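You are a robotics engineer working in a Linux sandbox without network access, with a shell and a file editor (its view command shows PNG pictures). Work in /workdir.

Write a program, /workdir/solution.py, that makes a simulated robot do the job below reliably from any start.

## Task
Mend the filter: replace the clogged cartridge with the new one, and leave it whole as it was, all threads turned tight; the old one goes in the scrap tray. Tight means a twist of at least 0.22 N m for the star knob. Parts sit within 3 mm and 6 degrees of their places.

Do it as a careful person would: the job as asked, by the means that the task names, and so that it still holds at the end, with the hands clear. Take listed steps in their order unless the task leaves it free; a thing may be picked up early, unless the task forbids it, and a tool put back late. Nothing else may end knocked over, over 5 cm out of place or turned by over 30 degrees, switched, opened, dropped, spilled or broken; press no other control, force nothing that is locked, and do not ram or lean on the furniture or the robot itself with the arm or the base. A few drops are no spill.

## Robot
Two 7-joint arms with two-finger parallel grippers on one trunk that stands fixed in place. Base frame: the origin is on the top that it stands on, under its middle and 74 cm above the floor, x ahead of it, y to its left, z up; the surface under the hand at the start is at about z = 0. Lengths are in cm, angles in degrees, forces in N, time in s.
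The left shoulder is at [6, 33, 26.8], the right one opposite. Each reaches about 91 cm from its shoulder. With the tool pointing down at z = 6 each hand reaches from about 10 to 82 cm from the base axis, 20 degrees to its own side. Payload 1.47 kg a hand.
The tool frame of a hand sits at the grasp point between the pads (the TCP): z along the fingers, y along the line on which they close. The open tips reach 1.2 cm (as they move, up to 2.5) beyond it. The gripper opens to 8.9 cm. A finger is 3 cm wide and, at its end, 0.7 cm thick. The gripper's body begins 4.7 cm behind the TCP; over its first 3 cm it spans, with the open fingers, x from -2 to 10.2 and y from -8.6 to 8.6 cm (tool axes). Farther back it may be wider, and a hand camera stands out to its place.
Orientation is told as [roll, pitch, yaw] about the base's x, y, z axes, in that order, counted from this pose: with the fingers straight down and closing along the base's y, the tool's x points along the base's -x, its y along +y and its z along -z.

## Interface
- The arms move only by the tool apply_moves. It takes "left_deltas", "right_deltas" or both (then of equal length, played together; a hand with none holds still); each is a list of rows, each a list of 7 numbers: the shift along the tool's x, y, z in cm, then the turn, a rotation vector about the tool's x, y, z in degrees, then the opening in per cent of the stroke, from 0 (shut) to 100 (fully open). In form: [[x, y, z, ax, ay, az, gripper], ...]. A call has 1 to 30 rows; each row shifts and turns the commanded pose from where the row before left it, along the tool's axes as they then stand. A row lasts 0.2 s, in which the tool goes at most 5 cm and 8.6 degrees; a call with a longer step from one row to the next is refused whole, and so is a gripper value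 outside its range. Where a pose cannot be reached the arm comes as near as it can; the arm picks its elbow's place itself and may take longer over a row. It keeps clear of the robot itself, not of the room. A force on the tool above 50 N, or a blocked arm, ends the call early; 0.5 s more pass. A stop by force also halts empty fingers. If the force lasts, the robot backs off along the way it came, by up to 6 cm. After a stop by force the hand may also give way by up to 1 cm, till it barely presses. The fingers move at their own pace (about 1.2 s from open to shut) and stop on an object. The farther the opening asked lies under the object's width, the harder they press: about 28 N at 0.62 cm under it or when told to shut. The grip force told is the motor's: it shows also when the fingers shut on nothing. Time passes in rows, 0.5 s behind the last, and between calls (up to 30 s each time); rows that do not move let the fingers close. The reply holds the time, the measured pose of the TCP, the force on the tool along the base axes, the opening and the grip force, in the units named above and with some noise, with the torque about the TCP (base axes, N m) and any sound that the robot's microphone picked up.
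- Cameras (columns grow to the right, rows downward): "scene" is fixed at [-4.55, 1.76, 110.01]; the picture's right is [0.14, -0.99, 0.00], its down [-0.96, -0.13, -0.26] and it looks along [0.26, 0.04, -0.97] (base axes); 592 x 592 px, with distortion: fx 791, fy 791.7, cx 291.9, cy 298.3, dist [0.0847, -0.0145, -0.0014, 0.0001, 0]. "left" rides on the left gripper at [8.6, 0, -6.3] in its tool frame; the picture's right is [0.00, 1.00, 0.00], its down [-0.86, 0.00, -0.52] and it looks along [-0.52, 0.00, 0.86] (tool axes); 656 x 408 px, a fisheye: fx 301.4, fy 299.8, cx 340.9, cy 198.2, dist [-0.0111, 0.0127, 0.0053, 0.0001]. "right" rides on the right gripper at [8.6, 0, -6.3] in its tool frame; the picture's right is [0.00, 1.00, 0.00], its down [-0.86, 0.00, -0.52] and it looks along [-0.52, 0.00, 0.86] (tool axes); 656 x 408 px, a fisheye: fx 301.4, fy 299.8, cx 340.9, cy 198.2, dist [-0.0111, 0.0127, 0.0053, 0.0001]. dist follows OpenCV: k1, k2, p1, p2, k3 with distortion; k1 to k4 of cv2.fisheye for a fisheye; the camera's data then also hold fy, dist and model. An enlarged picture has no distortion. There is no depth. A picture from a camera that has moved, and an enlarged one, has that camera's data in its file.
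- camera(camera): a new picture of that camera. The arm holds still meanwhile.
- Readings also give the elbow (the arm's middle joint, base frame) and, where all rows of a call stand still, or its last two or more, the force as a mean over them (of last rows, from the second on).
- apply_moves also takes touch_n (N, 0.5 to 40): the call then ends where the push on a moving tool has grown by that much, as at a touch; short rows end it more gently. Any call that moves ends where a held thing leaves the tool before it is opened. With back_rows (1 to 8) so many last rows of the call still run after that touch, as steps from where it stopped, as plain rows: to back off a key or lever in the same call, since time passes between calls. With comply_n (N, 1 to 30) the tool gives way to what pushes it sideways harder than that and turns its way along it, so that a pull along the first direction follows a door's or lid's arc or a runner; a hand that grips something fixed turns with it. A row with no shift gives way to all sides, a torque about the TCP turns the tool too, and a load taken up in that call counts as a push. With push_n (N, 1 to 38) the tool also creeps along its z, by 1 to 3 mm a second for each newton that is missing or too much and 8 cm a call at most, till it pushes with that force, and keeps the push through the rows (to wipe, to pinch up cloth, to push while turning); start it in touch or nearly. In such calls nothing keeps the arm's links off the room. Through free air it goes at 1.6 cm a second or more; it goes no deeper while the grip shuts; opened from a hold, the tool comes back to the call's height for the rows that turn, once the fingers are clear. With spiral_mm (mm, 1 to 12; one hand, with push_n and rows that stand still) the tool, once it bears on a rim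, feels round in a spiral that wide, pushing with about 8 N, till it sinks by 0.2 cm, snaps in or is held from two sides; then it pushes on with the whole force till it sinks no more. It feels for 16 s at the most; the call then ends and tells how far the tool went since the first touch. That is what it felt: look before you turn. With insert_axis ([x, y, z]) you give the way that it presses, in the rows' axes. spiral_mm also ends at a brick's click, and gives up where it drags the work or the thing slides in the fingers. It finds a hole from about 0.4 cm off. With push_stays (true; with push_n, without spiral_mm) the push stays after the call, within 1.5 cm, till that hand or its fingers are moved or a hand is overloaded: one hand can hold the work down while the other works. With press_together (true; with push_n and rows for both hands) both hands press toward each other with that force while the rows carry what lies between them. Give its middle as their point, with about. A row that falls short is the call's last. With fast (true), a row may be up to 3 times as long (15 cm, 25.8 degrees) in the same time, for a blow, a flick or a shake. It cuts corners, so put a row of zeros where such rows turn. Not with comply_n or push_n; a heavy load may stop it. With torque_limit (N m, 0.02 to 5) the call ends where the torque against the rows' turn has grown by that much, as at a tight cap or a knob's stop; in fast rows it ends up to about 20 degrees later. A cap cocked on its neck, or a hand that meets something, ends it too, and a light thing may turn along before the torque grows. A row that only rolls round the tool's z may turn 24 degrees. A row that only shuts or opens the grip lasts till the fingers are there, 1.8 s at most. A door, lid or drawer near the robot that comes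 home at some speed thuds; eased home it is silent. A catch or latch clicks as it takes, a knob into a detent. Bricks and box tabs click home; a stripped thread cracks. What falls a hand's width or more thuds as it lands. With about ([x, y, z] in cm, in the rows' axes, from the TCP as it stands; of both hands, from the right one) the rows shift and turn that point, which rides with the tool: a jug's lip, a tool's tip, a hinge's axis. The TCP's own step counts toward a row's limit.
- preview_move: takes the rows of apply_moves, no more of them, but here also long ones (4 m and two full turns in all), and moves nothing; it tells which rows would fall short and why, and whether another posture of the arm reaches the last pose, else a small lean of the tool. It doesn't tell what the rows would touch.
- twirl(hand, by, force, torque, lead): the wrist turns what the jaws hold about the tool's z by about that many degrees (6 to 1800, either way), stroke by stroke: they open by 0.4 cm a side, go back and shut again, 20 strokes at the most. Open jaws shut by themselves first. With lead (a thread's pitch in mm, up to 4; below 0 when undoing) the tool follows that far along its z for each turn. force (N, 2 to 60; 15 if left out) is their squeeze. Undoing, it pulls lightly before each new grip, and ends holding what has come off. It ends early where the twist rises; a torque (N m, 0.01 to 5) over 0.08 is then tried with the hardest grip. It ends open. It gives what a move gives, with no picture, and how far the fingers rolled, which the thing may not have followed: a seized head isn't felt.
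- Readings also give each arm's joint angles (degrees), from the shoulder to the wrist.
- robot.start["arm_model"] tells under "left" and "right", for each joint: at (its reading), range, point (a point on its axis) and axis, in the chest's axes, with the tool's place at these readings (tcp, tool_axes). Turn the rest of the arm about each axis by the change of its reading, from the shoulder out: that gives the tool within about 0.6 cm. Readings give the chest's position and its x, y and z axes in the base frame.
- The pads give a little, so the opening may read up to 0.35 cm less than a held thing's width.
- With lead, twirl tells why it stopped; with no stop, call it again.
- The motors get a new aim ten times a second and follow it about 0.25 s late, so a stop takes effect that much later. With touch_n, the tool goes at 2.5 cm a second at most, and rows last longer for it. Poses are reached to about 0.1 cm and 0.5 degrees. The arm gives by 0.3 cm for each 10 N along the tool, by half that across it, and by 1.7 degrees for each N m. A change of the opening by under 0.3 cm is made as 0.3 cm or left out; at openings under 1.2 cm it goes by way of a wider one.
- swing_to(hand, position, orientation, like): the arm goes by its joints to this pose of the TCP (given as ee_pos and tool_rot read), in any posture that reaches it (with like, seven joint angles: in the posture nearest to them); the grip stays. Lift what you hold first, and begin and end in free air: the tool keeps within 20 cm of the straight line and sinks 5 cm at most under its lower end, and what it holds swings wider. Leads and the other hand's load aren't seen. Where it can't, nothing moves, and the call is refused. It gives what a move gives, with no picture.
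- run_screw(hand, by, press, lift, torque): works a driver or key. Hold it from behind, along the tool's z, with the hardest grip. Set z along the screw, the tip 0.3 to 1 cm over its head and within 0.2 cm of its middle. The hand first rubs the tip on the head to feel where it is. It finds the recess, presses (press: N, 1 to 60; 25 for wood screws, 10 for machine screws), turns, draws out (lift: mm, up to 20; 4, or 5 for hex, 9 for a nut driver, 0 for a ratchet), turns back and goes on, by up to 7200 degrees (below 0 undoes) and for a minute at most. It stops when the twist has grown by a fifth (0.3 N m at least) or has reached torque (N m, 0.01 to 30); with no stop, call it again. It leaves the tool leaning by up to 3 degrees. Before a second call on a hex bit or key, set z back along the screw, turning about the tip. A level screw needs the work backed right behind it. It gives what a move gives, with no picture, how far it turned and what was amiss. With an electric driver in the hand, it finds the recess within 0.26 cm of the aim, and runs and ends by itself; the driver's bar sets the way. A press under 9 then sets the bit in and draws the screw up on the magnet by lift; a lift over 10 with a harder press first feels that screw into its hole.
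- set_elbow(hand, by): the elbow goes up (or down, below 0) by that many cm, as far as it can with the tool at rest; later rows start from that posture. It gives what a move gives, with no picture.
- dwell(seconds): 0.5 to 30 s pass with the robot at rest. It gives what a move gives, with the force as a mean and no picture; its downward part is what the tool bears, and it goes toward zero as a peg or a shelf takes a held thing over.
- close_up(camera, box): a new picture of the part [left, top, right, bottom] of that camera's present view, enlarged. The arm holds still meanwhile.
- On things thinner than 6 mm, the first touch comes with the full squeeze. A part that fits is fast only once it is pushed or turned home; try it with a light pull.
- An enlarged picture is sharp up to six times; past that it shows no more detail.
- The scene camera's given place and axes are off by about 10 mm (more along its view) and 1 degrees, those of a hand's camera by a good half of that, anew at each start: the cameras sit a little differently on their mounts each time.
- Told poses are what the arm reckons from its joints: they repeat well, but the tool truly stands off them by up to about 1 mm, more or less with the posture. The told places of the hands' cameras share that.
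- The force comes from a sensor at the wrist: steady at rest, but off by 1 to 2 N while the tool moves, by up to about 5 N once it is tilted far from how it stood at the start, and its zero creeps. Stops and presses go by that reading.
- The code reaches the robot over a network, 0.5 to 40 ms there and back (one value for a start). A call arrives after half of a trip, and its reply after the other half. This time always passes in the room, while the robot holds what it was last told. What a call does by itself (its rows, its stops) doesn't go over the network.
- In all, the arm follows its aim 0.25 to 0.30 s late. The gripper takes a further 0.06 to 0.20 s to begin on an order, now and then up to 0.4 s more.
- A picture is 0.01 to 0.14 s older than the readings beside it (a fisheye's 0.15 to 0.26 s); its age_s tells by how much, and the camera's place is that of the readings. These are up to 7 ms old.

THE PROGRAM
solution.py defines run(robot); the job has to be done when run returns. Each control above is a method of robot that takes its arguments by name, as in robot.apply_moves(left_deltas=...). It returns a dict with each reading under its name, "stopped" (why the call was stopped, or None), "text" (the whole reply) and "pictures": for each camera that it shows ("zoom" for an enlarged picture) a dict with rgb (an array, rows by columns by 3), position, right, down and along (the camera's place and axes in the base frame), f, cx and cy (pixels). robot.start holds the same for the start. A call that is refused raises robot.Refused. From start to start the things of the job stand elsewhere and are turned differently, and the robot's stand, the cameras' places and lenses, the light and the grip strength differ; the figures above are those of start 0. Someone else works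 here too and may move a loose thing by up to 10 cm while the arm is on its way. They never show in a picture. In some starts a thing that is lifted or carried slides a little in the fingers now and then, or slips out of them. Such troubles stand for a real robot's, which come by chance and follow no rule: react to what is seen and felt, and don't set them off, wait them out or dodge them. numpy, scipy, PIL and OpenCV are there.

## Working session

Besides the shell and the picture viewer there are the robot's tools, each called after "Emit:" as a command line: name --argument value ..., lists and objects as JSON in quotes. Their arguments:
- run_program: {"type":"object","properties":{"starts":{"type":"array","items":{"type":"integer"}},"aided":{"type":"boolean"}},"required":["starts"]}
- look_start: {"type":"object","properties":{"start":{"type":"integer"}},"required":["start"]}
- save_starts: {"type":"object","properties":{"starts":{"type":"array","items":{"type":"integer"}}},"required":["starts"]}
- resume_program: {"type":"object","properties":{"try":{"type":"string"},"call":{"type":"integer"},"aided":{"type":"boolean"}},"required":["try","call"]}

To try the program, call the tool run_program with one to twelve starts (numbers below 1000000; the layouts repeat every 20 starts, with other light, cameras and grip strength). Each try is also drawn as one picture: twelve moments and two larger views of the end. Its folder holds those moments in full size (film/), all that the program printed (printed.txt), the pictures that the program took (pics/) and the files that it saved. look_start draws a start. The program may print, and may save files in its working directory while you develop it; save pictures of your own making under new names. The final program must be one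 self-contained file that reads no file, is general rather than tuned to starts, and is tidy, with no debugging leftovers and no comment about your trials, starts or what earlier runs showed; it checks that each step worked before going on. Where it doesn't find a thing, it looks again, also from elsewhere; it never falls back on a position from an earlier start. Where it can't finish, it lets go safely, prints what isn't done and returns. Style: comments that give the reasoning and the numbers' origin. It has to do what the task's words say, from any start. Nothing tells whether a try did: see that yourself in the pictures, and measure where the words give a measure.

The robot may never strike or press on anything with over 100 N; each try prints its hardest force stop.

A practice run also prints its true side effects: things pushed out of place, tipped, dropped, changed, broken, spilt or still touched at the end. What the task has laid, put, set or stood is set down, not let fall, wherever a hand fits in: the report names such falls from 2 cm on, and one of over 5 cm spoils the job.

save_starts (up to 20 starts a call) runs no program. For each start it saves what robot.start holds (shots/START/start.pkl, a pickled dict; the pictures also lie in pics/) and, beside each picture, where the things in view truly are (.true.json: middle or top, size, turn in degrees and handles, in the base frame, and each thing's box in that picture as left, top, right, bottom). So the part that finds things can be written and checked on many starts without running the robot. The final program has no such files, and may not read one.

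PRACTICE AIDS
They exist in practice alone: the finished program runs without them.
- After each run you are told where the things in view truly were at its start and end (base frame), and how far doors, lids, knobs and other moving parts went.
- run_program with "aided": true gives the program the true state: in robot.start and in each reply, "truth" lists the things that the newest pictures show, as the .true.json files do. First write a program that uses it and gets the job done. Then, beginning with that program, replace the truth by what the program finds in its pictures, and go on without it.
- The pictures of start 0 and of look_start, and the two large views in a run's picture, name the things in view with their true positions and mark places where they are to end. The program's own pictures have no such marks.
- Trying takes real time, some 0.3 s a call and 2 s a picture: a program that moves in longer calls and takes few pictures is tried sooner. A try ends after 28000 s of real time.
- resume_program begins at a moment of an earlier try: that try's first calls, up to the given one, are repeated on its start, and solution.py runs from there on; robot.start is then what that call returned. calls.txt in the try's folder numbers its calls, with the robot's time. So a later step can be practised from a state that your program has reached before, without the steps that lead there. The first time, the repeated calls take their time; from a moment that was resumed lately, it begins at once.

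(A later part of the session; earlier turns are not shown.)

```bash
cd /workdir && cat src/40_hand.py src/45_plan.py
```

```text
# --------------------------------------------------------------------------
# One arm with its gripper and camera
# --------------------------------------------------------------------------

class Hand:
    """Moves an arm by absolute poses, and takes pictures with its camera."""

    def __init__(self, robot, side):
        self.robot, self.side = robot, side
        self.model = {key: np.array(value) for key, value in robot.start["arm_model"][side].items()}
        self.chest = np.array(robot.start["chest position"])
        self.shoulder = self.chest + self.model["point"][0]
        self.sense = np.sign(self.model["axis"][0][2])  # which way the first joint counts
        self.load_width = None  # the opening on what it holds
        self.read(robot.start, trust=1)
        self.opening = min(100.0, 100 * self.gap / STROKE)
        self.mount = np.zeros(6)
        self.lens = robot.start["pictures"][side]
        self.lens_tool = self.position, self.tool

    def read(self, reply, trust):
        """Take in a reply. Rows start from the commanded pose, which is never told and
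        lies up to 1 mm off the measured one; so it is tracked here, and drawn toward
        the measured pose by the share trust."""
        self.reply = reply
        self.position = np.array(reply[self.side + "_ee_pos"], float)
        turn = Rotation.from_euler("xyz", reply[self.side + "_tool_rot"], degrees=True)
        self.tool = turn.as_matrix() @ FINGERS_DOWN
        self.gap = reply[self.side + "_finger_gap"]
        self.joints = np.array(reply[self.side + "_joint angles"])
        if trust == 1:
            self.aim, self.aim_tool = self.position, self.tool
        else:
            self.aim = self.aim + trust * (self.position - self.aim)
            self.aim_tool = self.aim_tool @ turned(trust * turn_of(self.aim_tool.T @ self.tool))
        if self.load_width and self.gap < self.load_width - 0.8:
            self.load_width = None
            raise Slipped
        return reply["stopped"]

    # Where the arm can go

    def forward(self, joints):
        """The TCP and the tool's axes at these joint angles."""
        model = self.model
        rotation, shift = np.eye(3), self.chest
        for step, point in zip(turned(unit(model["axis"]) * (joints - model["at"])[:, None]),
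                               model["point"]):
            shift, rotation = shift + rotation @ (point - step @ point), rotation @ step
        return shift + rotation @ model["tcp"], rotation @ model["tool_axes"].T

    def posture(self, position, tool):
        """Joint angles for a pose with the elbow up, which keeps the links off the bench
        and the mast; None where there are none."""
        def miss(joints):
            reached, axes = self.forward(joints)
            return np.r_[reached - position, turn_of(axes.T @ tool), 0.01 * joints[2]]

        low, high = self.model["range"].T + [[1], [-1]]
        guess = [self.sense * self.bearing(position), 0, 0, 120, 0, 60,
                 -self.sense * self.twist(position, yaw_of(tool))]
        fit = least_squares(miss, np.clip(guess, low + 1, high - 1), bounds=(low, high), max_nfev=40)
        return fit.x if np.abs(fit.fun[:6]).max() < 0.1 else None

    def bearing(self, position):
        return heading(position[:2] - self.shoulder[:2])

    def twist(self, position, yaw):
        """How far the last joint stands from its middle, where the camera is on the side
        away from the shoulder."""
        return wrap(yaw - self.bearing(position) - 180)

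    def yaw_for(self, position, twist):
        return wrap(self.bearing(position) + 180 + twist)

    def ease(self, position):
        """How far a place lies inside the ring that the fingers reach pointing down."""
        radius = apart(position, self.shoulder)
        return np.minimum(radius - NEAREST, FARTHEST - radius)

    # Moving

    def follow(self, poses, still=0, **options):
        """Play one row for each pose; tells why it was stopped, if it was."""
        poses = poses + poses[-1:] * still
        for first in range(0, len(poses), 30):
            rows = []
            for position, tool in poses[first:first + 30]:
                shift = (position - self.aim) @ self.aim_tool
                rows.append([*shift.tolist(), *turn_of(self.aim_tool.T @ tool).tolist(), self.opening])
                self.aim, self.aim_tool = position, tool
            reply = self.robot.apply_moves(**{self.side + "_deltas": rows}, **options)
            lost = reply["stopped"] or np.linalg.norm(reply[self.side + "_ee_pos"] - self.aim) > 0.3
            self.read(reply, trust=1 if lost or "push_n" in options else 0.3)
            if lost:
                break
        return self.reply["stopped"]

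    def move(self, position, tool=None, step=2.0, **options):
        """Go in a straight line, by step cm a row at the most."""
        tool = self.aim_tool if tool is None else tool
        shift, turn = position - self.aim, turn_of(self.aim_tool.T @ tool)
        rows = int(max(np.linalg.norm(shift) / step, np.linalg.norm(turn) / 8)) + 1
        return self.follow([(self.aim + share * shift, self.aim_tool @ turned(share * turn))
                            for share in np.arange(1, rows + 1) / rows], **options)

    def settle(self, position, tool):
        """Go to a pose and correct for the joints' play, to 0.4 mm where it can."""
        for _ in range(4):
            self.move(position, tool, step=1.0, still=1)
            if apart(self.position, position) < 0.04:
                break

    def feel_down(self, z, step):
        """Go straight down to a height, or till something is touched; tells if it was.
        The force reading wavers by 2 N in a move, so a touch is taken at 3.5 N."""
        return bool(self.move(at_height(self.aim, z), step=step, touch_n=3.5))

    def rise(self, z):
        if self.position[2] < z - 0.3:
            self.move(at_height(self.aim, z))

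    def travel(self, position, tool, over):
        """Go up to the height over, across, and end at the pose's yaw and lean above its
        place. The last joint turns the way that does not pass its end, and the way
        bends round the shoulder where it would come too near."""
        self.rise(over)
        start, end = self.aim, at_height(position, max(over, position[2]))
        wound = -self.sense * self.joints[6]
        twists = (wound + wrap(self.twist(start, yaw_of(self.aim_tool)) - wound),
                  self.twist(end, yaw_of(tool)))
        leans = [turn_of(tool_down(yaw_of(axes)).T @ axes) for axes in (self.aim_tool, tool)]
        nearest = min(apart(start, self.shoulder), apart(end, self.shoulder), NEAREST + 6)
        way = []
        for share in np.linspace(0, 1, 201):
            place = start + share * (end - start)
            place = place + direction(self.bearing(place)) * max(0, nearest - apart(place, self.shoulder))
            yaw = self.yaw_for(place, twists[0] + share * (twists[1] - twists[0]))
            way.append((place, tool_down(yaw) @ turned(leans[0] + share * (leans[1] - leans[0]))))
        # Rows of about 2.5 cm or 6 degrees, shorter at both ends so that nothing is jerked.
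        cost = np.cumsum([0] + [max(np.linalg.norm(b[0] - a[0]) / 2.5,
                                    np.linalg.norm(turn_of(a[1].T @ b[1])) / 5)
                                for a, b in zip(way, way[1:])])
        rows = int(cost[-1]) + 2
        shares = np.arange(1, rows + 1) / rows
        shares = shares - 0.3 * np.sin(2 * np.pi * shares) / (2 * np.pi)
        picks = np.minimum(np.searchsorted(cost, shares * cost[-1]), 200)
        self.follow([way[index] for index in picks[:-1]] + [(end, tool)])
        if self.is_at(end, tool) and abs(self.joints[2]) > 20:  # rows let the elbow sag sideways
            self.read(self.robot.set_elbow(hand=self.side, by=20), trust=0.3)
        if not self.is_at(end, tool) or np.abs(self.joints[[2, 4]]).max() > 60:
            self.swing(end, tool)
        if not self.is_at(end, tool):
            raise Blocked(f"the {self.side} arm cannot get to {end.round()}")

    def swing(self, position, tool):
        """Go by the joints into the elbow-up posture, if there is a way."""
        joints = self.posture(position, tool)
        orientation = Rotation.from_matrix(tool @ FINGERS_DOWN).as_euler("xyz", degrees=True)
        with suppress(self.robot.Refused):
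            self.read(self.robot.swing_to(hand=self.side, position=position.tolist(),
                                          orientation=orientation.tolist(),
                                          like=(self.joints if joints is None else joints).tolist()), trust=1)
            if self.is_at(position, tool):
                self.aim, self.aim_tool = position, tool

    def is_at(self, position, tool):
        return (np.linalg.norm(self.position - position) < 0.5
                and np.linalg.norm(turn_of(self.tool.T @ tool)) < 2)

    def grip(self, gap):
        """Open to a gap in cm, or shut with 0, and wait till the fingers are there."""
        self.opening = min(100.0, 100 * gap / STROKE)
        self.follow([(self.aim, self.aim_tool)])
        self.follow([(self.aim, self.aim_tool)])

    def twirl(self, by, torque):
        """Turn a knob along its thread; tells why it stopped, if it did."""
        self.load_width = None
        stopped = self.read(self.robot.twirl(hand=self.side, by=by, lead=float(np.sign(by)) * PITCH,
                                             force=30, torque=torque), trust=1)
        self.opening = 0.0 if self.reply[self.side + "_grasp_force"] > 5 else 100 * self.gap / STROKE
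        return stopped or ""

    # Looking

    def rest(self):
        """A picture is up to 0.26 s old, and has to be of the pose that is told with it."""
        self.read(self.robot.dwell(seconds=0.5), trust=0)

    def look(self):
        self.rest()
        return View(self.robot.camera(camera=self.side)["pictures"][self.side], self.mount)

    def look_closely(self, points):
        """An enlarged picture that holds these base-frame points."""
        self.rest()
        position, tool = self.lens_tool
        as_at_first = position + (points - self.position) @ self.tool @ tool.T
        pixels = View(self.lens, self.mount).project(as_at_first)
        rows, columns = self.lens["rgb"].shape[:2]
        low = np.clip(pixels.min(0), 0, [columns - 60, rows - 60])
        high = np.clip(pixels.max(0), low + 59, [columns - 1, rows - 1])
        box = [int(value) for value in (*low, *high)]
        return View(self.robot.close_up(camera=self.side, box=box)["pictures"]["zoom"], self.mount)


# --------------------------------------------------------------------------
# Ways to take a part and to put it down
# --------------------------------------------------------------------------

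@dataclass(eq=False)
class Item:
    """One loose part, with where it last rested."""
    name: str
    kind: Kind
    must_stand: bool = True
    pose: Pose = None
    not_at: list = field(default_factory=list)  # where a close look did not find it

    @property
    def middle(self):
        return self.pose(UP * self.kind.middle)

    @property
    def stands(self):
        return self.pose.tilt < 1

    @property
    def lies(self):
        return 20 < self.pose.tilt < 160

    @property
    def facing(self):
        """The direction of its top where it lies, or of the cover's ears where that stands."""
        if self.lies:
            return heading(self.pose.axes[:, 2])
        return self.pose.spin if self.kind is COVER else 0

    def best_rest(self, axis):
        """Held with its axis so in the tool's axes, the tilt at which it is best put down, and
        a cost for that. Each part rights itself from a tilt of over 20 degrees, so 12 may be left."""
        def cost(rest):
            lean, left = lean_for(axis, rest, MOST_LEAN if self.must_stand else STEEP)
            return (left if left < 12 else 10 * left) + self.must_stand * rest / 3 + abs(lean) / 10

        rest = min(self.kind.rests, key=cost)
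        return rest, cost(rest)


def lean_for(axis, tilt, most):
    """The lean of the tool that brings an axis, given in the tool's axes, nearest to a tilt;
    and how far from that tilt it then is."""
    leans = np.arange(LEAST_LEAN, most + 0.1, 0.25)
    rise = axis[0] * np.sin(np.radians(leans)) - axis[2] * np.cos(np.radians(leans))
    left = np.abs(np.degrees(np.arccos(np.clip(rise, -1, 1))) - tilt)
    best = (left + np.abs(leans) / 20).argmin()
    return leans[best], left[best]


@dataclass(frozen=True)
class Grasp:
    """A way to take an item."""
    hand: Hand
    grip: Grip
    turn: float  # the tool's yaw, counted from the way that the item faces
    lean: float

    def pose(self, item):
        """The TCP and the tool's axes: the tips stay off the floor, the body off the item."""
        position, (low, high) = item.pose(UP * self.grip.height), item.kind.shape.span(item.pose)
        tool = tool_down(item.facing + self.turn, self.lean)
        tips = np.abs(tool[2]) @ [FINGER, 0, TIP]
        z = max(position[2], low + tips + self.grip.clear, high - 3.4)
        return along_sight(position, position + tool[:, 2], z), tool

    def opening(self, item):
        """A part that has fallen over may lie against things, and leaves the fingers less room."""
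        return self.grip.width + (SPARE if item.stands else SPARE - 1)

    def likeness(self, other):
        """How far it would fail for the same reason as another: by the fingers, by the
        gripper's body or by the arm."""
        turn, same_lean = abs(wrap(self.turn - other.turn)), self.lean == other.lean
        return ((self.grip is other.grip) * ((turn < 30 or turn > 150) + (turn < 30 and same_lean))
                + (self.hand is other.hand and same_lean) / 4)


def ways_to_take(item, hand):
    """A part that lies is stood up by taking it with the tool leaning back and its top toward
    the camera, and then leaning forward."""
    kind, leans = item.kind, (0, LEAST_LEAN, -15, 15, STEEP)
    grips = [grip for grip in (kind.grip, *kind.other_grips) if grip.tilts[0] <= item.pose.tilt <= grip.tilts[1]]
    turns = (0, 180) if item.lies or kind is COVER else range(0, 360, 20)
    return [Grasp(hand, grip, turn + 90 * grip.endwise, lean) for grip, turn, lean in product(grips, turns, leans)]


@dataclass(frozen=True)
class Spot:
    """Where and how the load is to be put down."""
    place: np.ndarray
    yaw: float                # of the tool
    tilt: float = 0           # of the load
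    most_lean: float = STEEP
    square: bool = False      # whether the load's own x has to lie along yaw
```

```bash
cd /workdir && cat src/50_work.py
```

```text
# --------------------------------------------------------------------------
# Finding, taking and putting down
# --------------------------------------------------------------------------

class Worker:
    """The robot at the bench. One hand works at a time while the other waits aside."""

    def __init__(self, robot):
        self.robot = robot
        self.hands = [Hand(robot, side) for side in ("left", "right")]
        self.hand = None    # the hand at work
        self.load = None    # the item that it holds
        self.held = None    # that item's pose in the tool's axes
        self.held_by = None  # and the point of it that the fingers closed on
        self.blocked = None  # a hand that could not get the item in question to its place
        self.bench = Bench()
        self.body = None    # the filter's bolted body; its x runs through the studs
        self.bodies = {}    # the same as each hand reckons it, once its camera is calibrated
        self.items = []
        self.tray = None    # a place well inside the tray

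    # Getting about

    def park(self, hand):
        """Out to its own side and high up, clear of the bench and the other arm."""
        position = at_height(hand.shoulder + 32 * direction(75 * np.sign(hand.shoulder[1])), 38)
        tool = tool_down(hand.yaw_for(position, 0))
        hand.rise(SURVEY)
        hand.swing(position, tool)
        if not hand.is_at(position, tool):
            hand.travel(position, tool, SURVEY)

    def use(self, hand):
        if self.hand not in (None, hand):
            self.park(self.hand)
        self.hand = hand
        return hand

    def nearest_hand(self, place):
        return min(self.hands, key=lambda hand: apart(hand.shoulder, place))

    def heights(self, without=None):
        resting = [item for item in self.items if item.pose and item is not self.load]
        return self.bench.heights(self.body, resting, without)

    def go(self, position, tool):
        """Travel to above a place, with the fingers or the load clear of all on the way.
        Leaning back lowers the camera by 2 mm a degree; a steep lean is taken only at the end."""
        hand, lean = self.hand, lean_of(tool)
        on_the_way = tool_down(yaw_of(tool), min(lean, STEEP))
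        points = self.held(self.load.kind.shape.edges[:, 0]) if self.load else np.array([[FINGER, 0, TIP]])
        points = np.r_[points @ hand.tool.T, points @ on_the_way.T]
        tallest = self.bench.tallest(self.heights(), hand.position, position, apart(points, [0, 0]).max() + 2)
        hand.travel(position, on_the_way,
                    max(CARRY - min(0, lean, lean_of(hand.tool)) / 5, tallest - points[:, 2].min() + 2.5))
        if lean > STEEP:
            hand.move(hand.aim, tool)

    def strain(self, hand, wrist):
        """A cost for a wrist being out of its ring, or where the other arm is in its way."""
        other, = set(self.hands) - {hand}
        return 3 * (max(0, -hand.ease(wrist)) + max(0, NEAREST + 4 - apart(wrist, other.shoulder)))

    def awkwardness(self, hand, position, tool, gap, heights):
        """A cost for a pose of a hand: for being near things, for strain, and for the last joint
        being far from its middle. Its ends are at 175 degrees."""
        twist = abs(hand.twist(position, yaw_of(tool)))
        crowding = self.bench.crowding(heights, position + hand_outline(gap) @ tool.T)
        return crowding + self.strain(hand, position - 20 * tool[:, 2]) + twist / 100 if twist < 165 else np.inf

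    # Finding

    def confirm(self, item, guess, reach=1.2):
        """Look closely whether an item rests near a guess; if so, note where exactly. Only
        on the bench top is its height known for sure."""
        kind = item.kind
        view = self.hand.look_closely(kind.box(guess, reach + 0.5))
        pose, score = fit_lying(view, kind, guess, reach) if guess.tilt > 1 else (guess, 0)
        if pose.tilt < 8:
            z = pose.foot[2] if pose.foot[2] > 0.3 else 0
            pose, score = fit_standing(view, kind, pose.upright(z), reach, rise=float(z > 0))
        if score > kind.sure:
            item.pose = right_way_round(view, kind, pose)
        return score > kind.sure

    def glance(self):
        """A picture, which also adds to what is known of the bench."""
        view = self.hand.look()
        self.bench.survey(view)
        return view

    def lookouts(self, leads):
        """Pictures from above each lead and then from all over the bench, each from three
        sides. A hand with a load keeps to its own side."""
        sweep = [hand.shoulder + radius * direction(angle * np.sign(hand.shoulder[1]))
                 for angle, radius in ((-35, 35), (-20, 55), (25, 45), (80, 28)) for hand in self.hands]
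        for lead in [*leads, *sorted(sweep, key=lambda place: self.nearest_hand(place) is not self.hand)]:
            hand = self.hand if self.load else self.use(self.nearest_hand(lead))
            radius = np.clip(apart(lead, hand.shoulder), 25, 58)
            position = at_height(hand.shoulder + radius * direction(hand.bearing(lead)), SURVEY)
            for twist in (0, 120, -120):
                with suppress(Blocked):
                    hand.travel(position, tool_down(hand.yaw_for(position, twist)), SURVEY)
                yield self.glance()

    def spot_standing(self, item, view, z):
        """Check the likeliest places in a picture for an item that stands at the height z."""
        return any(self.confirm(item, Pose(at_height(point, z)))
                   for point in sightings(view, item.kind, z, None)[:3])

    def is_possible(self, item, pose):
        """Whether an item at a pose is clear of the bench, the filter's block and the other items."""
        points = pose.seen_from(self.body.foot, self.body.axes)(item.kind.shape.edges[:, 0])
        sunk = np.maximum(-points[:, 2], (BLOCK - np.abs(points)).min(1)).max()
        return sunk < 0.8 and all(np.linalg.norm(pose(UP * item.kind.middle) - other.middle) > 2.6
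                                  for other in self.items if other.pose and other is not item)

    def fallen_poses(self, item, view, lead):
        """Scored poses at the likeliest places in a picture for an item that may rest in any way,
        on the bench or on the filter: on its block, or as high as the item's own seat."""
        kind = item.kind
        twins = [other.middle for other in self.items if other.kind is kind and other is not item]
        points = [point for point in sightings(view, kind, 0, lead)
                  if all(apart(along_sight(view.position, point, twin[2]), twin) > 2.5 for twin in twins)][:3]
        ledges = (COVER_SEAT, KNOB_SEAT + 0.3) if kind is KNOB else (COVER_SEAT + 0.3, STUD_TOP - 7.5)
        if apart(lead, self.body.foot) < 9:  # colours tell little against the filter's steel
            points.append(at_height(lead, ledges[0] + kind.middle))
        corners = np.array(list(product((-1, 1), repeat=3))) * [kind.reach + 3, kind.reach + 3, 2]
        for point in filter(lambda point: view.shows(view.project(point)), points):
            floors = [0] + [z for z in ledges
                            if apart(along_sight(view.position, point, z + kind.top[0]), self.body.foot) < 9]
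            close = self.hand.look_closely(point + corners)
            pose, score = fit_fallen(close, kind, point, floors)
            if self.is_possible(item, pose):
                let_down = sum(np.linalg.norm(pose(UP * kind.middle) - place) < 2 for place in item.not_at)
                yield score - 0.1 * let_down, right_way_round(close, kind, pose)

    def search(self, item, lead):
        """Find an item anew. A poor fit is believed only when more looks have shown no better."""
        best = 0, None
        for looks, view in enumerate(self.lookouts([lead])):
            for fit in self.fallen_poses(item, view, lead):
                score, pose = best = max(best, fit, key=lambda one: one[0])
                if score > item.kind.sure + max(0, 0.15 - looks / 100):
                    # Half a turn about its axis does not show; the way round that it was is kept.
                    item.pose = pose.spun(180 * (bool(item.pose) and pose.axes[:, 0] @ item.pose.axes[:, 0] < 0))
                    return
        raise Trouble(f"{item.name} is nowhere to be seen")

    def spot_tray(self, view):
        """Note a place in the tray if the picture shows it: in its middle, or toward the
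        robot where it stands far off. Half its width is 7.5 cm."""
        room = self.bench.tray_room(view)
        ease = np.max([hand.ease(self.bench.plan.places) for hand in self.hands], axis=0)
        if room.max() < 5:
            return False
        score = np.where(room > 4.4, room + np.minimum(ease, 2), -np.inf)
        self.tray = at_height(self.bench.plan.places.reshape(-1, 2)[score.argmax()], TRAY_FLOOR)
        return True

    def search_tray(self, leads):
        if not any(self.spot_tray(view) for view in self.lookouts(leads)):
            raise Trouble("the scrap tray is nowhere to be seen")

    # Taking

    def choose_grasp(self, item, goal, failed):
        """The best way to take an item that has to go to a goal: with room for the hand, fit to
        put the item down upright, unlike those that failed, and by a hand that suits both."""
        heights = self.heights(without=item)

        def cost(grasp):
            hand, (position, tool) = grasp.hand, grasp.pose(item)
            return (self.awkwardness(hand, position, tool, grasp.opening(item), heights)
                    + item.best_rest(item.pose.axes[:, 2] @ tool)[1] + abs(grasp.lean) / 4
                    + 5 * (grasp.grip is not item.kind.grip) + 12 * sum(map(grasp.likeness, failed))
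                    + max(apart(hand.shoulder, position), apart(hand.shoulder, goal)) / 8
                    + min(self.strain(hand, goal), 10) + 15 * (hand is self.blocked)
                    + 3 * (hand not in self.bodies) + (hand is not self.hand))

        ways = [(cost(grasp), grasp) for hand in self.hands for grasp in ways_to_take(item, hand)]
        for price, grasp in sorted(ways, key=lambda way: way[0]):
            position, tool = grasp.pose(item)
            if price < np.inf and all(grasp.hand.posture(at_height(position, z), tool) is not None
                                      for z in (position[2], CARRY + 5)):
                return grasp
        raise Trouble(f"{item.name} is out of reach")

    def pick(self, item, goal):
        """Take an item from where it rests, looking at it afresh on the way down."""
        failed, nudges = [], 0
        for _ in range(14):
            grasp, axis = self.choose_grasp(item, goal, failed), item.pose.axes[:, 2]
            hand, (position, tool) = self.use(grasp.hand), grasp.pose(item)
            if nudges < 3 and self.is_hemmed_in(item, grasp, len(failed)):
                failed, nudges = [], nudges + 1
                self.make_room(item)
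                continue
            try:
                self.go(position + UP * HOVER, tool)
            except Blocked:
                failed.append(grasp)
                continue
            hand.grip(grasp.opening(item))
            if hand.feel_down(position[2] + HOVER, BRISK):
                failed.append(grasp)
            elif not self.confirm(item, item.pose):
                failed.append(grasp)
                item.not_at.append(item.middle)
                self.search(item, item.middle)
            elif axis @ item.pose.axes[:, 2] > 0.95:  # else it calls for another grasp
                if self.close_on(item, grasp):
                    return
                failed.append(grasp)
        raise Trouble(f"{item.name} cannot be gripped")

    def is_hemmed_in(self, item, grasp, failures):
        """Whether even the best grasp leaves the hand no room. A part that stands is pushed
        only as a last resort, and never off its seat."""
        if item.stands:
            return failures >= 4 and item.pose.foot[2] < 1
        position, tool = grasp.pose(item)
        outline = position + hand_outline(grasp.opening(item)) @ tool.T
        return failures >= 3 or self.bench.crowding(self.heights(without=item), outline) > 30

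    def make_room(self, item):
        """Take away a part that stands in the way of a fallen one, or else push that one out."""
        for other in self.items:
            if (other.must_stand and other.stands and not item.stands and other.pose.foot[2] == 0
                    and apart(other.middle, item.middle) < other.kind.reach + item.kind.reach + 3):
                return self.bring(other, self.set_aside, other.middle)
        with suppress(Blocked):
            self.nudge(item)

    def nudge(self, item):
        """Push an item out into the open with the shut fingers, and find it anew. They go
        down beside it, on a side where there is room for them, and for it on the other."""
        hand, heights = self.hand, self.heights(without=item)
        points, room = item.pose(item.kind.shape.edges[::5, 0]), self.bench.room(heights > TRAY_FLOOR)
        centre, low = points.mean(0), points[:, 2].min()

        def stroke(bearing, aside, turn, lean):
            way, tool = direction(bearing), tool_down(bearing + turn, lean)
            behind = ((centre - points) @ way).max() + np.abs(way @ tool) @ [FINGER, 0.9, 2] + 0.4
            tips = at_height(centre - behind * way + aside * direction(bearing + 90), low + 1.1)
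            return tips - TIP * tool[:, 2], tool, way * (NUDGE + 1), abs(aside) + abs(lean) / 10

        def cost(push):
            start, tool, shift, oddness = push
            swept = np.concatenate([points + share * shift for share in (0.4, 0.7, 1)])
            return (3 * self.awkwardness(hand, start, tool, 0, heights)
                    + self.awkwardness(hand, start + shift, tool, 0, heights) + self.bench.crowding(heights, swept)
                    + 2 * oddness - 3 * min(self.bench.under(room, centre + shift), 8))

        pushes = sorted((stroke(*push) for push in product(
            range(0, 360, 20), (0, -1.3, 1.3), range(0, 360, 90), (0, LEAST_LEAN, STEEP))), key=cost)
        hand.grip(0)
        for _ in range(3):
            start, tool, shift, _ = pushes[0]
            self.go(start + UP * HOVER, tool)
            if not hand.feel_down(start[2] + HOVER, BRISK) and not hand.feel_down(start[2], GENTLE):
                hand.move(start + shift, step=GENTLE, touch_n=5)
                hand.move(hand.aim - unit(shift))
                break
            pushes = [push for push in pushes if apart(push[0], start) > 2]
        hand.rise(CARRY)
        hand.grip(STROKE)
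        self.search(item, centre)

    def close_on(self, item, grasp):
        """Go down round an item, grip it and lift it; or come up again without it. One that
        stands is looked at once more, as the fingers would tip it if it had been moved."""
        hand, width, (position, tool) = self.hand, grasp.grip.width, grasp.pose(item)
        hand.settle(position + UP * HOVER, tool)
        hand.feel_down(position[2], BRISK if item.stands else GENTLE)
        if hand.is_at(position, tool) and (not item.stands or self.confirm(item, item.pose, 0.6)):
            hand.settle(*grasp.pose(item))
            hand.grip(0)
            if abs(hand.gap - width) < 0.35:
                self.take_hold(item, grasp.grip)
                hand.move(hand.aim + UP * 3, step=0.5)
                return True
            hand.grip(max(grasp.opening(item), hand.gap + 1.4))
        hand.rise(position[2] + HOVER)
        return False

    def take_hold(self, item, grip):
        """The pads turn what they close on square to them, and centre it."""
        held, between = item.pose.seen_from(self.hand.position, self.hand.tool), UP * grip.height
        square = unit(held.axes[:, 2] * ([0, 1, 0] if grip.endwise else [1, 0, 1]))
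        held = held.turned_about(between, turned(np.degrees(np.cross(held.axes[:, 2], square))))
        self.load, self.held, self.held_by = item, held.shifted(held(between) * [0, -1, 0]), between
        self.hand.load_width = grip.width
        item.not_at.clear()

    def load_pose(self):
        return self.held.carried_by(self.hand.position, self.hand.tool)

    def check_load(self):
        """Measure how the load sits in the fingers now, since it may have slid or swung:
        mostly by little, so the wide search comes second."""
        hand, kind, guess = self.hand, self.load.kind, self.load_pose()
        for swing in (18, 60):
            poses = [guess.turned_about(self.held_by, turned(hand.tool[:, 1] * share * (swing - 18)))
                     for share in (-1, 1)] + [guess, guess.shifted(2 * hand.tool[:, 2])]
            view = hand.look_closely(np.concatenate([kind.box(pose, 0.8) for pose in poses]))
            view.fingers = hand.position, hand.tool, hand.gap
            pose, score = fit_held(view, kind, guess, self.held_by, hand.tool, swing)
            if score > SURE_IN_HAND:
                self.held = pose.seen_from(hand.position, hand.tool)
                return True
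        return False

    # Putting down

    def pose_for(self, spot, z):
        """The TCP and the tool's axes with the load over a spot and its lowest point at z."""
        kind, lean = self.load.kind, lean_for(self.held.axes[:, 2], spot.tilt, spot.most_lean)[0]
        askew = wrap(heading(tool_down(0, lean) @ self.held.axes[:, 0]), 180) if spot.square else 0
        tool = tool_down(spot.yaw - askew, lean)
        load = self.held.carried_by(np.zeros(3), tool)
        return at_height(spot.place, z) - at_height(load(UP * kind.height / 2), kind.shape.span(load)[0]), tool

    def load_over(self, spot):
        """How far the load's lowest point is above a spot."""
        return self.load.kind.shape.span(self.load_pose())[0] - spot.place[2]

    def approach(self, spot, clear):
        """Carry the load over a spot, and bring it down to the height clear."""
        self.go(*self.pose_for(spot, clear))
        self.check_load()
        self.hand.move(*self.pose_for(spot, spot.place[2] + self.load_over(spot)), step=1.0)
        return not self.hand.feel_down(self.pose_for(spot, clear)[0][2], BRISK)

    def lower(self, spot, clear):
        """Line the load up over a spot at the height clear, and lower it till it touches.
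        Tells how far above the spot it came to rest."""
        hand = self.hand
        hand.settle(*self.pose_for(spot, clear))
        touched = hand.feel_down(self.pose_for(spot, spot.place[2] - 0.6)[0][2], GENTLE)
        self.check_load()
        return self.load_over(spot) if touched else np.inf

    def open_up(self):
        self.load.pose, gap = self.load_pose(), self.hand.load_width + SPARE
        self.load = self.hand.load_width = None
        self.hand.grip(gap)

    def let_go(self):
        """Open round the load and go up to where the camera sees it well."""
        hand = self.hand
        self.open_up()
        hand.rise(hand.position[2] + HOVER)
        if lean_of(hand.tool) > STEEP + 1:
            hand.move(hand.aim, tool_down(yaw_of(hand.tool)))

    def spot_at(self, place, tilt):
        """The spot at a place with the yaw that gives the hand most room. A load that is laid
        down has to lie so that it can be taken again with its top toward the camera."""
        hand, heights, axis = self.hand, self.heights(), self.held.axes[:, 2]

        def cost(spot):
            position, tool = self.pose_for(spot, place[2])
            retake = abs(hand.twist(place, heading(-tool @ axis))) / 20 if tilt and self.load.must_stand else 0
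            return self.awkwardness(hand, position, tool, hand.load_width + SPARE, heights) + retake

        for spot in sorted((Spot(place, hand.yaw_for(place, twist), tilt) for twist in spread(140, 20)), key=cost):
            if hand.posture(*self.pose_for(spot, place[2])) is not None:
                return spot
        return None

    def free_spot(self, hands, refused):
        """A spot on bare bench near the filter, which these hands reach too. The hand sweeps a
        circle of 13 cm; more room than that is of no use. For a steep lean the arm has to be
        stretched to between 52 and 57 cm, with a clear lane under the wrist."""
        hand, kind, places, heights = self.hand, self.load.kind, self.bench.plan.places, self.heights()
        tilt = self.load.best_rest(self.held.axes[:, 2])[0]
        steep = lean_for(self.held.axes[:, 2], tilt, MOST_LEAN)[0] > STEEP + 5
        room, radius = self.bench.room(heights > 0), apart(places, hand.shoulder)
        lacks = [self.bench.room(heights > FILTER_TOP) - 15, room - 7 - kind.reach / 2, 20 * (room - 3.5 - kind.reach),
                 3 * (apart(places, [0, 0]) - 22), 3 * (57 - radius),  # off the mast; able to lean back
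                 *(3 * (other.ease(places) - 6) for other in hands),
                 *(3 * (apart(places, other.shoulder) - 26) for other in self.hands),
                 *(3 * (apart(places, place) - 8) for place in refused)]
        if steep:
            inward = unit(hand.shoulder[:2] - places + 1e-6)
            lacks += [10 * (radius - 52), 10 * (57 - radius),
                      *(self.bench.under(room, places + back * inward) - 9 for back in (8, 16, 24))]
        score = np.minimum(lacks, 0).sum(0) - 0.1 * apart(places, self.body.foot)
        place = at_height(places.reshape(-1, 2)[score.argmax()], 0)
        refused.append(place)
        return Spot(place, hand.yaw_for(place, 0), tilt, MOST_LEAN) if steep else self.spot_at(place, tilt)

    def set_down(self, spot):
        """Put the load on a level spot that it is over, and see where it rests. Where it is
        laid down the finger tips may touch first, 1 cm early."""
        item, floor = self.load, spot.place[2]
        self.check_load()
        if abs(self.lower(spot, floor + 2)) > (1.3 if spot.tilt else 0.5):
            return False
        self.let_go()
        if not self.confirm(item, item.pose if spot.tilt else item.pose.upright(floor)):
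            self.search(item, spot.place)
        return True

    def set_aside(self, hands=()):
        """Put the load on bare bench, as upright as it can be. Tells whether it can stay there:
        the few spots fit for standing a part up are kept free."""
        item, refused = self.load, []
        if not item.stands:
            self.check_load()
        for _ in range(5):
            spot = self.free_spot(hands, refused)
            with suppress(Blocked):
                if spot and self.is_free(spot) and self.approach(spot, 3) and self.set_down(spot):
                    return item.stands and spot.most_lean == STEEP
        raise Trouble(f"there is no free place for {item.name}")

    def is_free(self, spot):
        """Look from above whether the new cartridge or the tray has been moved to a spot."""
        self.go(self.pose_for(spot, 0)[0], tool_down(spot.yaw, min(lean_of(self.pose_for(spot, 0)[1]), STEEP)))
        view, plan = self.glance(), self.bench.plan
        taken = view.from_above(view.mask(["red"] if self.load.kind is NEW else ["red", "pale"]), plan, 0)
        return taken[apart(plan.places, spot.place) < 4.5].mean() < 0.1

    def bring(self, item, put, goal):
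        """Have put set an item in its place, taking the item up anew where it has slipped
        out, where put found it badly held, or where the other hand has to take over."""
        self.blocked = None
        for _ in range(10):
            try:
                if self.load is not item:
                    self.pick(item, goal)
                try:
                    if put():
                        return
                except Blocked:
                    self.blocked = self.hand
                    if self.load:
                        self.set_aside(set(self.hands) - {self.hand})
            except Slipped:
                self.load, fell_from = None, self.hand.position
                self.hand.grip(item.kind.grip.width + SPARE)
                self.search(item, fell_from)
        raise Trouble(f"{item.name} will not go in its place")
```

```bash
cd /workdir && cat src/60_job.py; cat dev.py; cat ed.py
```

```text
# --------------------------------------------------------------------------
# The job
# --------------------------------------------------------------------------

class Mender(Worker):
    """The steps of the leaflet. The studs are told apart as the ends -1 and 1."""

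    def __init__(self, robot):
        super().__init__(robot)
        self.cover = Item("the cover", COVER)
        self.old = Item("the clogged cartridge", OLD, must_stand=False)
        self.new = Item("the new cartridge", NEW)
        self.knobs = {-1: Item("the first knob", KNOB), 1: Item("the second knob", KNOB)}
        self.items = [self.cover, self.old, self.new, *self.knobs.values()]

    def steps(self):
        return [("find the filter, the new cartridge and the tray", self.look_round),
                ("take the first knob off", lambda: self.take_knob_off(-1)),
                ("take the second knob off", lambda: self.take_knob_off(1)),
                ("take the cover off", lambda: self.bring(self.cover, self.set_aside, self.body.foot)),
                ("put the clogged cartridge in the tray", self.scrap_old),
                ("seat the new cartridge", self.seat_new),
                ("put the cover on", self.put_cover_on),
                ("screw the second knob on", lambda: self.screw_knob_on(1, alone=True)),
                ("screw the first knob on", lambda: self.screw_knob_on(-1, alone=False)),
                ("turn both knobs tight", self.tighten_both)]

    # Where the filter is

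    def on_filter(self, end, z):
        """A point on the filter's axis (end 0) or on a stud's, as the working hand reckons."""
        return self.bodies.get(self.hand, self.body)([end * STUD, 0, z])

    def filter_yaw(self):
        """The yaw at which the fingers close across the line of the studs."""
        along = self.bodies.get(self.hand, self.body).spin
        return min((along, along + 180), key=lambda yaw: abs(self.hand.twist(self.body.foot, yaw)))

    def filter_hand(self):
        return min(self.bodies, key=lambda hand: apart(hand.shoulder, self.body.foot))

    def look_round(self):
        """The scene camera is off by up to 3 cm, so it only tells where to look."""
        leads = sightings(View(self.robot.start["pictures"]["scene"]), COVER, COVER_SEAT, None)[:1]
        for hand in self.hands:
            self.park(hand)
        scene = View(self.robot.camera(camera="scene")["pictures"]["scene"])
        leads = sightings(scene, COVER, COVER_SEAT, None)[:1] + leads
        if not any(self.spot_standing(self.cover, view, COVER_SEAT) for view in self.lookouts(leads)):
            raise Trouble("the filter is nowhere to be seen")
        self.body, first = self.cover.pose.upright(0), self.hand
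        for hand in sorted(self.hands, key=lambda hand: hand is not first):
            if hand is first or hand.ease(self.body.foot) > STUD:
                self.use(hand)
                self.calibrate()
                self.survey()
        self.cover.pose = self.body.upright(COVER_SEAT)
        self.old.pose = self.body.upright(CARTRIDGE_SEAT)
        for end, knob in self.knobs.items():
            knob.pose = Pose(self.on_filter(end, KNOB_SEAT))
        if not self.new.pose:
            self.search(self.new, (sightings(scene, NEW, 0, None) + [self.body.foot])[0])
        if self.tray is None:
            self.search_tray([])

    def survey(self):
        """From over the filter, look all round for bare bench, the tray and the new cartridge."""
        hand, position = self.hand, self.on_filter(0, SURVEY)
        for twist in (-135, -45, 45, 135):
            hand.travel(position, tool_down(hand.yaw_for(position, twist)), SURVEY)
            view = self.glance()
            self.spot_tray(view)
            if not self.new.pose:
                self.spot_standing(self.new, view, 0)

    def calibrate(self):
        """Find how the camera sits on its hand, and where the filter is, from the knobs as
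        they show from several sides and heights. The camera's told place is off by up to
        1.5 cm, and the parts have to meet within about 1 mm."""
        hand, marks = self.hand, []

        def body_at(values):
            return Pose([*values[6:8], 0], turned(UP * values[8]))

        def misses(values):
            rows = []
            for picture, end, pixel in marks:
                view, top = View(picture, values[:6]), body_at(values)([end * STUD, 0, FILTER_TOP])
                rows.append((view.project(top) - pixel) * np.linalg.norm(top - view.position) / picture["f"])
            return np.array(rows)

        first = values = np.r_[hand.mount, self.body.foot[:2], self.body.spin]
        doubt = np.array([1, 1, 1, 0.7, 0.7, 0.7, 3, 3, 5])
        # Over which end, how high and at what twist. The last have a knob as near as a load is,
        # yet 1 cm below the open tips. A second round, if needed, is a little apart.
        stations = [(0, 27, 20), (0, 20, 125), (0, 23, -135),
                    (-1, 16, -100), (-1, 16, 80), (1, 16, 130), (1, 16, -50)]
        hand.grip(STROKE)
        for shift in (0, 25):
            for over, z, twist in stations:
                position = self.on_filter(over, z + shift / 25)
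                hand.travel(position, tool_down(hand.yaw_for(position, twist + shift)),
                            SURVEY if not marks else position[2])
                hand.move(position)
                guesses = {end: Pose(self.on_filter(end, KNOB_SEAT)) for end in ([over] if over else [-1, 1])}
                view = hand.look_closely(np.concatenate([KNOB.box(guess, 1.8) for guess in guesses.values()]))
                for end, guess in guesses.items():
                    pose, score = fit_standing(view, KNOB, guess, reach=1.8, rise=2)
                    if score > KNOB.sure:
                        marks.append((view.picture, end, view.project(pose(UP * KNOB.height))))
                values = least_squares(lambda v: np.r_[misses(v).ravel() / 0.02, (v - first) / doubt],
                                       values, loss="soft_l1", x_scale=doubt).x
                hand.mount, self.bodies[hand] = values[:6], body_at(values)
            if len(marks) >= 8 and np.quantile(np.abs(misses(values)), 0.85) < 0.06:
                self.body = self.bodies[hand]
                return
        raise Trouble("the filter's knobs cannot be measured")

    # Taking apart

    def straddle_knob(self, end):
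        """Bring the open fingers round a knob that is on its stud."""
        hand, knob = self.use(self.filter_hand()), self.knobs[end]
        tool = tool_down(self.filter_yaw())
        hover = self.on_filter(end, KNOB_SEAT + KNOB.grip.height + HOVER)
        self.go(hover, tool)
        hand.grip(KNOB.grip.width + 1.6)
        hand.settle(hover, tool)
        if not self.confirm(knob, Pose(self.on_filter(end, KNOB_SEAT)), reach=0.3):
            raise Trouble(f"{knob.name} is not on its stud")
        grasp = self.on_filter(end, knob.pose.foot[2] + KNOB.grip.height)
        if hand.feel_down(grasp[2], BRISK):
            raise Trouble(f"something is in the way of the fingers at {knob.name}")
        hand.settle(grasp, tool)

    def unscrew(self, end):
        """The thread is six turns long, and one call makes two or three."""
        self.straddle_knob(end)
        hand, knob = self.hand, self.knobs[end]
        if not any("come off" in hand.twirl(-1800, torque=0.8) for _ in range(6)):
            raise Trouble(f"{knob.name} does not come off")
        knob.pose = Pose(hand.position - UP * KNOB.grip.height)
        self.take_hold(knob, KNOB.grip)

    def take_knob_off(self, end):
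        self.unscrew(end)
        self.bring(self.knobs[end], self.set_aside, self.body.foot)

    def scrap_old(self):
        """One that has fallen into the tray is set down there anew, if it can be gripped."""
        try:
            self.bring(self.old, self.put_in_tray, self.tray)
        except Trouble:
            if self.load or not self.is_in_tray(self.old.middle):
                raise

    def is_in_tray(self, place):
        """Whether a cartridge at a place is clear of the tray's outer edge."""
        self.hand.rise(CARRY)
        return self.bench.under(self.bench.tray_room(self.glance()), place) > OLD.reach - 0.5

    def put_in_tray(self):
        """The tray may have been moved, so it is looked at twice on the way down."""
        spot = self.spot_at(self.tray, self.old.best_rest(self.held.axes[:, 2])[0])
        if spot is None:
            raise Blocked("the tray is out of this arm's reach")
        self.go(*self.pose_for(spot, TRAY_FLOOR))
        if not self.spot_tray(self.glance()):
            self.search_tray([spot.place])
        if apart(spot.place, self.tray) > 3:
            return False
        spot = replace(spot, place=self.tray)
        return (self.approach(spot, TRAY_RIM + 3)
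                and self.bench.under(self.bench.tray_room(self.glance()), spot.place) > 3
                and self.set_down(spot) and self.is_in_tray(self.old.middle))

    # Putting together

    def held_upright(self, within):
        return self.held.axes[2, 2] < -np.cos(np.radians(within))

    def well_held(self):
        """Whether the load sits square enough in the fingers, and far enough on their pads,
        to be pushed home."""
        x, _, z = self.held(UP * self.load.kind.grip.height)
        return self.held_upright(6) and abs(x) < 0.8 and z < 1.1

    def seat_spot(self, end, seat):
        """The cover goes back the same way round, where the last joint allows it."""
        place, yaw = self.on_filter(end, seat), self.filter_yaw()
        if self.load.kind is not COVER:
            return Spot(place, yaw)
        ears = heading(tool_down(yaw) @ self.held.axes[:, 0])
        turn = abs(wrap(ears - self.body.spin)) > 90 and abs(self.hand.twist(place, yaw + 180)) < 150
        return Spot(place, yaw + 180 * turn, square=True)

    def fit_load(self, end, seat, clear):
        """Lower the load onto the filter till its foot is at the height seat. It is lined up
        at the height clear. One that is badly held is set aside, to be taken anew."""
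        hand = self.hand
        if hand in self.bodies and self.held_upright(6):
            spot = self.seat_spot(end, seat)
            self.approach(spot, clear)
            for _ in range(3):
                if not (self.check_load() and self.well_held()):
                    break
                short = self.lower(spot, clear)
                if 0.2 < short < np.inf:  # on a rim: the fits leave about 1 mm, as does the arm's play
                    hand.follow([(hand.aim, hand.aim_tool)], still=2, push_n=10, spiral_mm=3)
                    self.check_load()
                    short = self.load_over(spot)
                if -0.5 < short < 0.25:
                    return True
                hand.rise(self.pose_for(spot, clear)[0][2])
        self.set_aside([self.filter_hand()])
        return False

    def is_seated(self, item, end, seat):
        """Within the 3 mm that the task allows."""
        place = self.on_filter(end, seat)
        if not self.confirm(item, Pose(place, item.pose.upright(0).axes), reach=0.3):
            self.search(item, place)
        return item.pose.tilt < 6 and np.linalg.norm(item.pose.foot - place) < 0.3

    def fit_part(self, item, seat, clear):
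        def put():
            if not self.fit_load(0, seat, clear):
                return False
            self.let_go()
            return self.is_seated(item, 0, seat)

        self.bring(item, put, self.body.foot)

    def seat_new(self):
        self.fit_part(self.new, CARTRIDGE_SEAT, CARTRIDGE_SEAT + 3.5)

    def put_cover_on(self):
        self.fit_part(self.cover, COVER_SEAT, CARTRIDGE_SEAT + NEW.height + 1.5)

    def tighten(self, by, torque):
        """Turn the knob between the fingers till it takes a twist. Pads that slip on it at
        nearly that twist show as much."""
        for _ in range(6):
            stopped = self.hand.twirl(by, torque)
            slipped_at = re.search(r"at about ([\d.]+) N m", stopped)
            if "torque asked for" in stopped or slipped_at and float(slipped_at[1]) > SNUG - 0.05:
                return True
        return False

    def knob_is_home(self, end):
        self.hand.rise(KNOB_SEAT + KNOB.grip.height + HOVER)
        return self.is_seated(self.knobs[end], end, KNOB_SEAT)

    def screw_knob_on(self, end, alone):
        """A knob that is alone tips the cover, and runs about 100 degrees past its seat in doing
        so. It is slackened by that much, so that the other can draw the cover level."""
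        knob = self.knobs[end]

        def put():
            if not self.fit_load(end, THREAD_START, STUD_TOP + 1.5):
                return False
            # It stays on the stud's tip while the fingers are centred on the stud's axis.
            self.open_up()
            self.hand.settle(self.on_filter(end, THREAD_START + KNOB.grip.height), tool_down(self.filter_yaw()))
            snug = self.tighten(1800, SNUG)
            if snug and alone:
                self.hand.twirl(-110, torque=0.8)
            if self.knob_is_home(end) and snug:
                return True
            if apart(knob.pose.foot, self.on_filter(end, 0)) < 0.5:
                self.unscrew(end)
            return False

        self.bring(knob, put, self.body.foot)

    def tighten_both(self):
        for end in (1, -1):
            self.straddle_knob(end)
            if not (self.tighten(180, TIGHT) and self.knob_is_home(end)):
                raise Trouble(f"{self.knobs[end].name} does not get tight")

    def stand_back(self):
        """Leave nothing in the hand, and the hand clear of the bench."""
        def put_down_here():
            self.hand.feel_down(0, BRISK)
            self.let_go()

        for put_down in (self.set_aside, put_down_here):
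            with suppress(Trouble, Slipped, self.robot.Refused):
                if self.load and self.hand.load_width:
                    put_down()
        with suppress(Trouble, Slipped, self.robot.Refused):
            if self.hand:
                self.park(self.hand)


def run(robot):
    mender = Mender(robot)
    steps = mender.steps()
    try:
        while steps:
            steps[0][1]()
            steps.pop(0)
    except (Trouble, robot.Refused) as trouble:
        print(f"Stopped: {trouble}. Not done: " + "; ".join(name for name, _ in steps) + ".")
    mender.stand_back()


# ---- development logging (not part of the final program)
import functools, time as _time, traceback, pickle as _pk
_LOG = open("log.txt", "a")
_S = {"d": 0, "t": 0, "n": 0, "truth": None}
def _f(x):
    if isinstance(x, np.ndarray): return str(np.round(x, 2).tolist()) if x.size <= 4 else (f"tool({yaw_of(x):.0f})" if x.shape == (3, 3) else "arr")
    if isinstance(x, Pose): return f"P{np.round(x.foot, 2).tolist()} tilt {x.tilt:.1f} spin {heading(x.axes[:, 2] if 20<x.tilt<160 else x.axes[:, 0]):.0f}"
    if isinstance(x, Item): return x.name.split()[1]
    if isinstance(x, Kind): return x.colours[0]
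    if isinstance(x, Hand): return x.side
    if isinstance(x, Grasp): return f"G({x.hand.side} h{x.grip.height} turn {x.turn} lean {x.lean})"
    if isinstance(x, Spot): return f"S({_f(x.place)} yaw {x.yaw:.0f} tilt {x.tilt} most {x.most_lean})"
    if isinstance(x, (float, np.floating)): return f"{x:.2f}"
    if isinstance(x, (list, tuple)): return "(" + ", ".join(map(_f, x[:4])) + ")"
    if isinstance(x, (View,)) or callable(x): return "."
    return str(x)[:150]
def _log(*a): _LOG.write(f"{_S['t']:6.1f} #{_S['n']:<3d} p{_S.get('p',2):<3d} " + " " * _S["d"] + " ".join(map(str, a)) + "\n"); _LOG.flush()
def _wrap(f, name, skip, enter=True):
    @functools.wraps(f)
    def g(*a, **k):
        s = name + "(" + ", ".join([_f(x) for x in a[skip:]] + [f"{n}={_f(v)}" for n, v in k.items()]) + ")"
        if enter: _log(s)
        _S["d"] += 1
        try: r = f(*a, **k)
        except BaseException as e:
            _S["d"] -= 1; _log("!!", name, type(e).__name__, e); raise
        _S["d"] -= 1
        extra = ""
        if name == "check_load": extra = "held " + _f(a[0].held) + f" lean {np.degrees(np.arctan2(a[0].held.axes[0,2],-a[0].held.axes[2,2])):.1f} gap {a[0].hand.gap}"
        if name == "calibrate": extra = _f(a[0].body) + " " + str(a[0].hand.mount.round(2))
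        if name in ("fit_fallen", "fit_lying") and _S["truth"]:
            c = r[0](UP * a[1].height / 2); T = [t for t in _S["truth"] if "centre" in t]
            if T:
                t = min(T, key=lambda t: np.linalg.norm(t["centre"] - c)); extra = f"TRUE {t['name'][:6]} off {_f(c - t['centre'])} tilt {t['tilt']}"
        if name == "spot_tray": extra = _f(a[0].tray)
        if name in ("feel_down", "twirl", "swing"): extra = _f(a[0].position) + f" gap {a[0].gap} rolled {a[0].reply.get('fingers rolled','')}"
        if r is not None or extra or not enter: _log(name if enter else s, "->", _f(r), extra)
        return r
    return g
for _c, _ns, _e in ((Worker, "park nudge search search_tray pick lower set_down set_aside let_go", True), (Worker, "check_load spot_tray choose_grasp free_spot close_on", False),
                (Mender, "calibrate survey unscrew scrap_old put_in_tray fit_load fit_part screw_knob_on tighten_both", True),
                (Mender, "well_held is_seated is_in_tray", False), (Hand, "swing twirl feel_down", False)):
    for _n in _ns.split():
        if hasattr(_c, _n): setattr(_c, _n, _wrap(getattr(_c, _n), _n, 1, _e))
for _n in ("fit_standing", "fit_held", "fit_lying", "fit_fallen"):
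    globals()[_n] = _wrap(globals()[_n], _n, 2 if _n == "fit_fallen" else 9, False)
def _dump(m):
    P = lambda p: p and (p.foot, p.axes)
    _pk.dump(dict(mount={h.side: h.mount for h in m.hands}, bodies={h.side: P(b) for h, b in m.bodies.items()}, bare=m.bench.bare, red=m.bench.red,
                  arm=m.robot.start['arm_model'], tray=m.tray, items=[P(i.pose) for i in m.items], hand=m.hand and m.hand.side,
                  lens={h.side: ({k: v for k, v in h.lens.items() if k != "rgb"}, h.lens_tool) for h in m.hands}), open(f"state_{_S['n']}.pkl", "wb"))
def _dumping(f):
    def g(self, *a, **k):
        _dump(self); return f(self, *a, **k)
    return g
for _n in ("search", "pick", "unscrew", "fit_load"): setattr(Mender, _n, _dumping(getattr(Mender, _n)))
_INJECT = 0
_mi = Mender.__init__
def _minit(self, robot):
    _mi(self, robot); _S["m"] = self
    _S["rng"] = np.random.default_rng(int(abs(robot.start["chest position"][0] * 1e4 + robot.start["right_ee_pos"][0] * 1e3 + robot.start["pictures"].get("scene", {"position": [1]})["position"][0] * 1e5)) + _INJECT)
    _S["left"] = {}
Mender.__init__ = _minit
def _inject(k):
    """Drop each item at most once, after a random number of carried rows."""
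    m = _S.get("m")
    if not m or not m.load or not m.hand.load_width: return k
    key = m.hand.side + "_deltas"; rows = k[key]; name = m.load.name
    left = _S["left"].setdefault(name, int(_S["rng"].uniform(3, 200 if m.load.kind in (KNOB, COVER) else 90)))
    _S["left"][name] = left - len(rows)
    if not 0 < left <= len(rows): return k
    wide = min(100, 100 * (m.hand.load_width + 0.8) / STROKE); Z = [0] * 6
    head = rows[:max(0, min(left, 22) - 3)] + [r[:6] + [wide] for r in rows[max(0, min(left, 22) - 3):min(left, 22)]]
    _log("INJECT", name)
    return {key: head + [Z + [wide], Z + [wide], Z + [0], Z + [0]]}
class _Robot:
    def __init__(s, r): s.r = r; s.start = r.start; s.Refused = r.Refused
    def __getattr__(s, n):
        def g(**k):
            _S["n"] += 1
            if n == "apply_moves" and _INJECT: k = _inject(k)
            r = getattr(s.r, n)(**k); _S["t"] = r.get("time", _S["t"])
            if n in ("camera", "close_up"): _S["p"] = _S.get("p", 2) + 1
            if n == "set_elbow": _log("elbow", r[k["hand"] + "_joint angles"])
            if n == "close_up" and _S.get("m") and "truth" in r: _S["truth"] = r["truth"]
            st = r.get("stopped")
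            if st and "as much as was asked" not in st and n != "twirl": _log("STOP", n, st[:300])
            for l in r["text"].split("\n"):
                if any(w in l for w in ("sound", "heard", "thud", "click", "crack")) : _log("SOUND", l[:200])
            return r
        return g
_run = run
def run(robot):
    global print
    _p = print
    def print(*a): _log("PRINT", *a); _p(*a)
    try: _run(_Robot(robot))
    except Exception:
        _log(traceback.format_exc()); raise
    _log("END cpu", _time.process_time())
def sub(p,a,b):
    s=open(p).read(); assert s.count(a)==1,(p,a,s.count(a)); open(p,'w').write(s.replace(a,b))
HD='src/00_head.py'; V='src/10_view.py'; S='src/20_shape.py'; P='src/30_parts.py'; B='src/35_bench.py'; H='src/40_hand.py'; G='src/45_plan.py'; W='src/50_work.py'; J='src/60_job.py'
```

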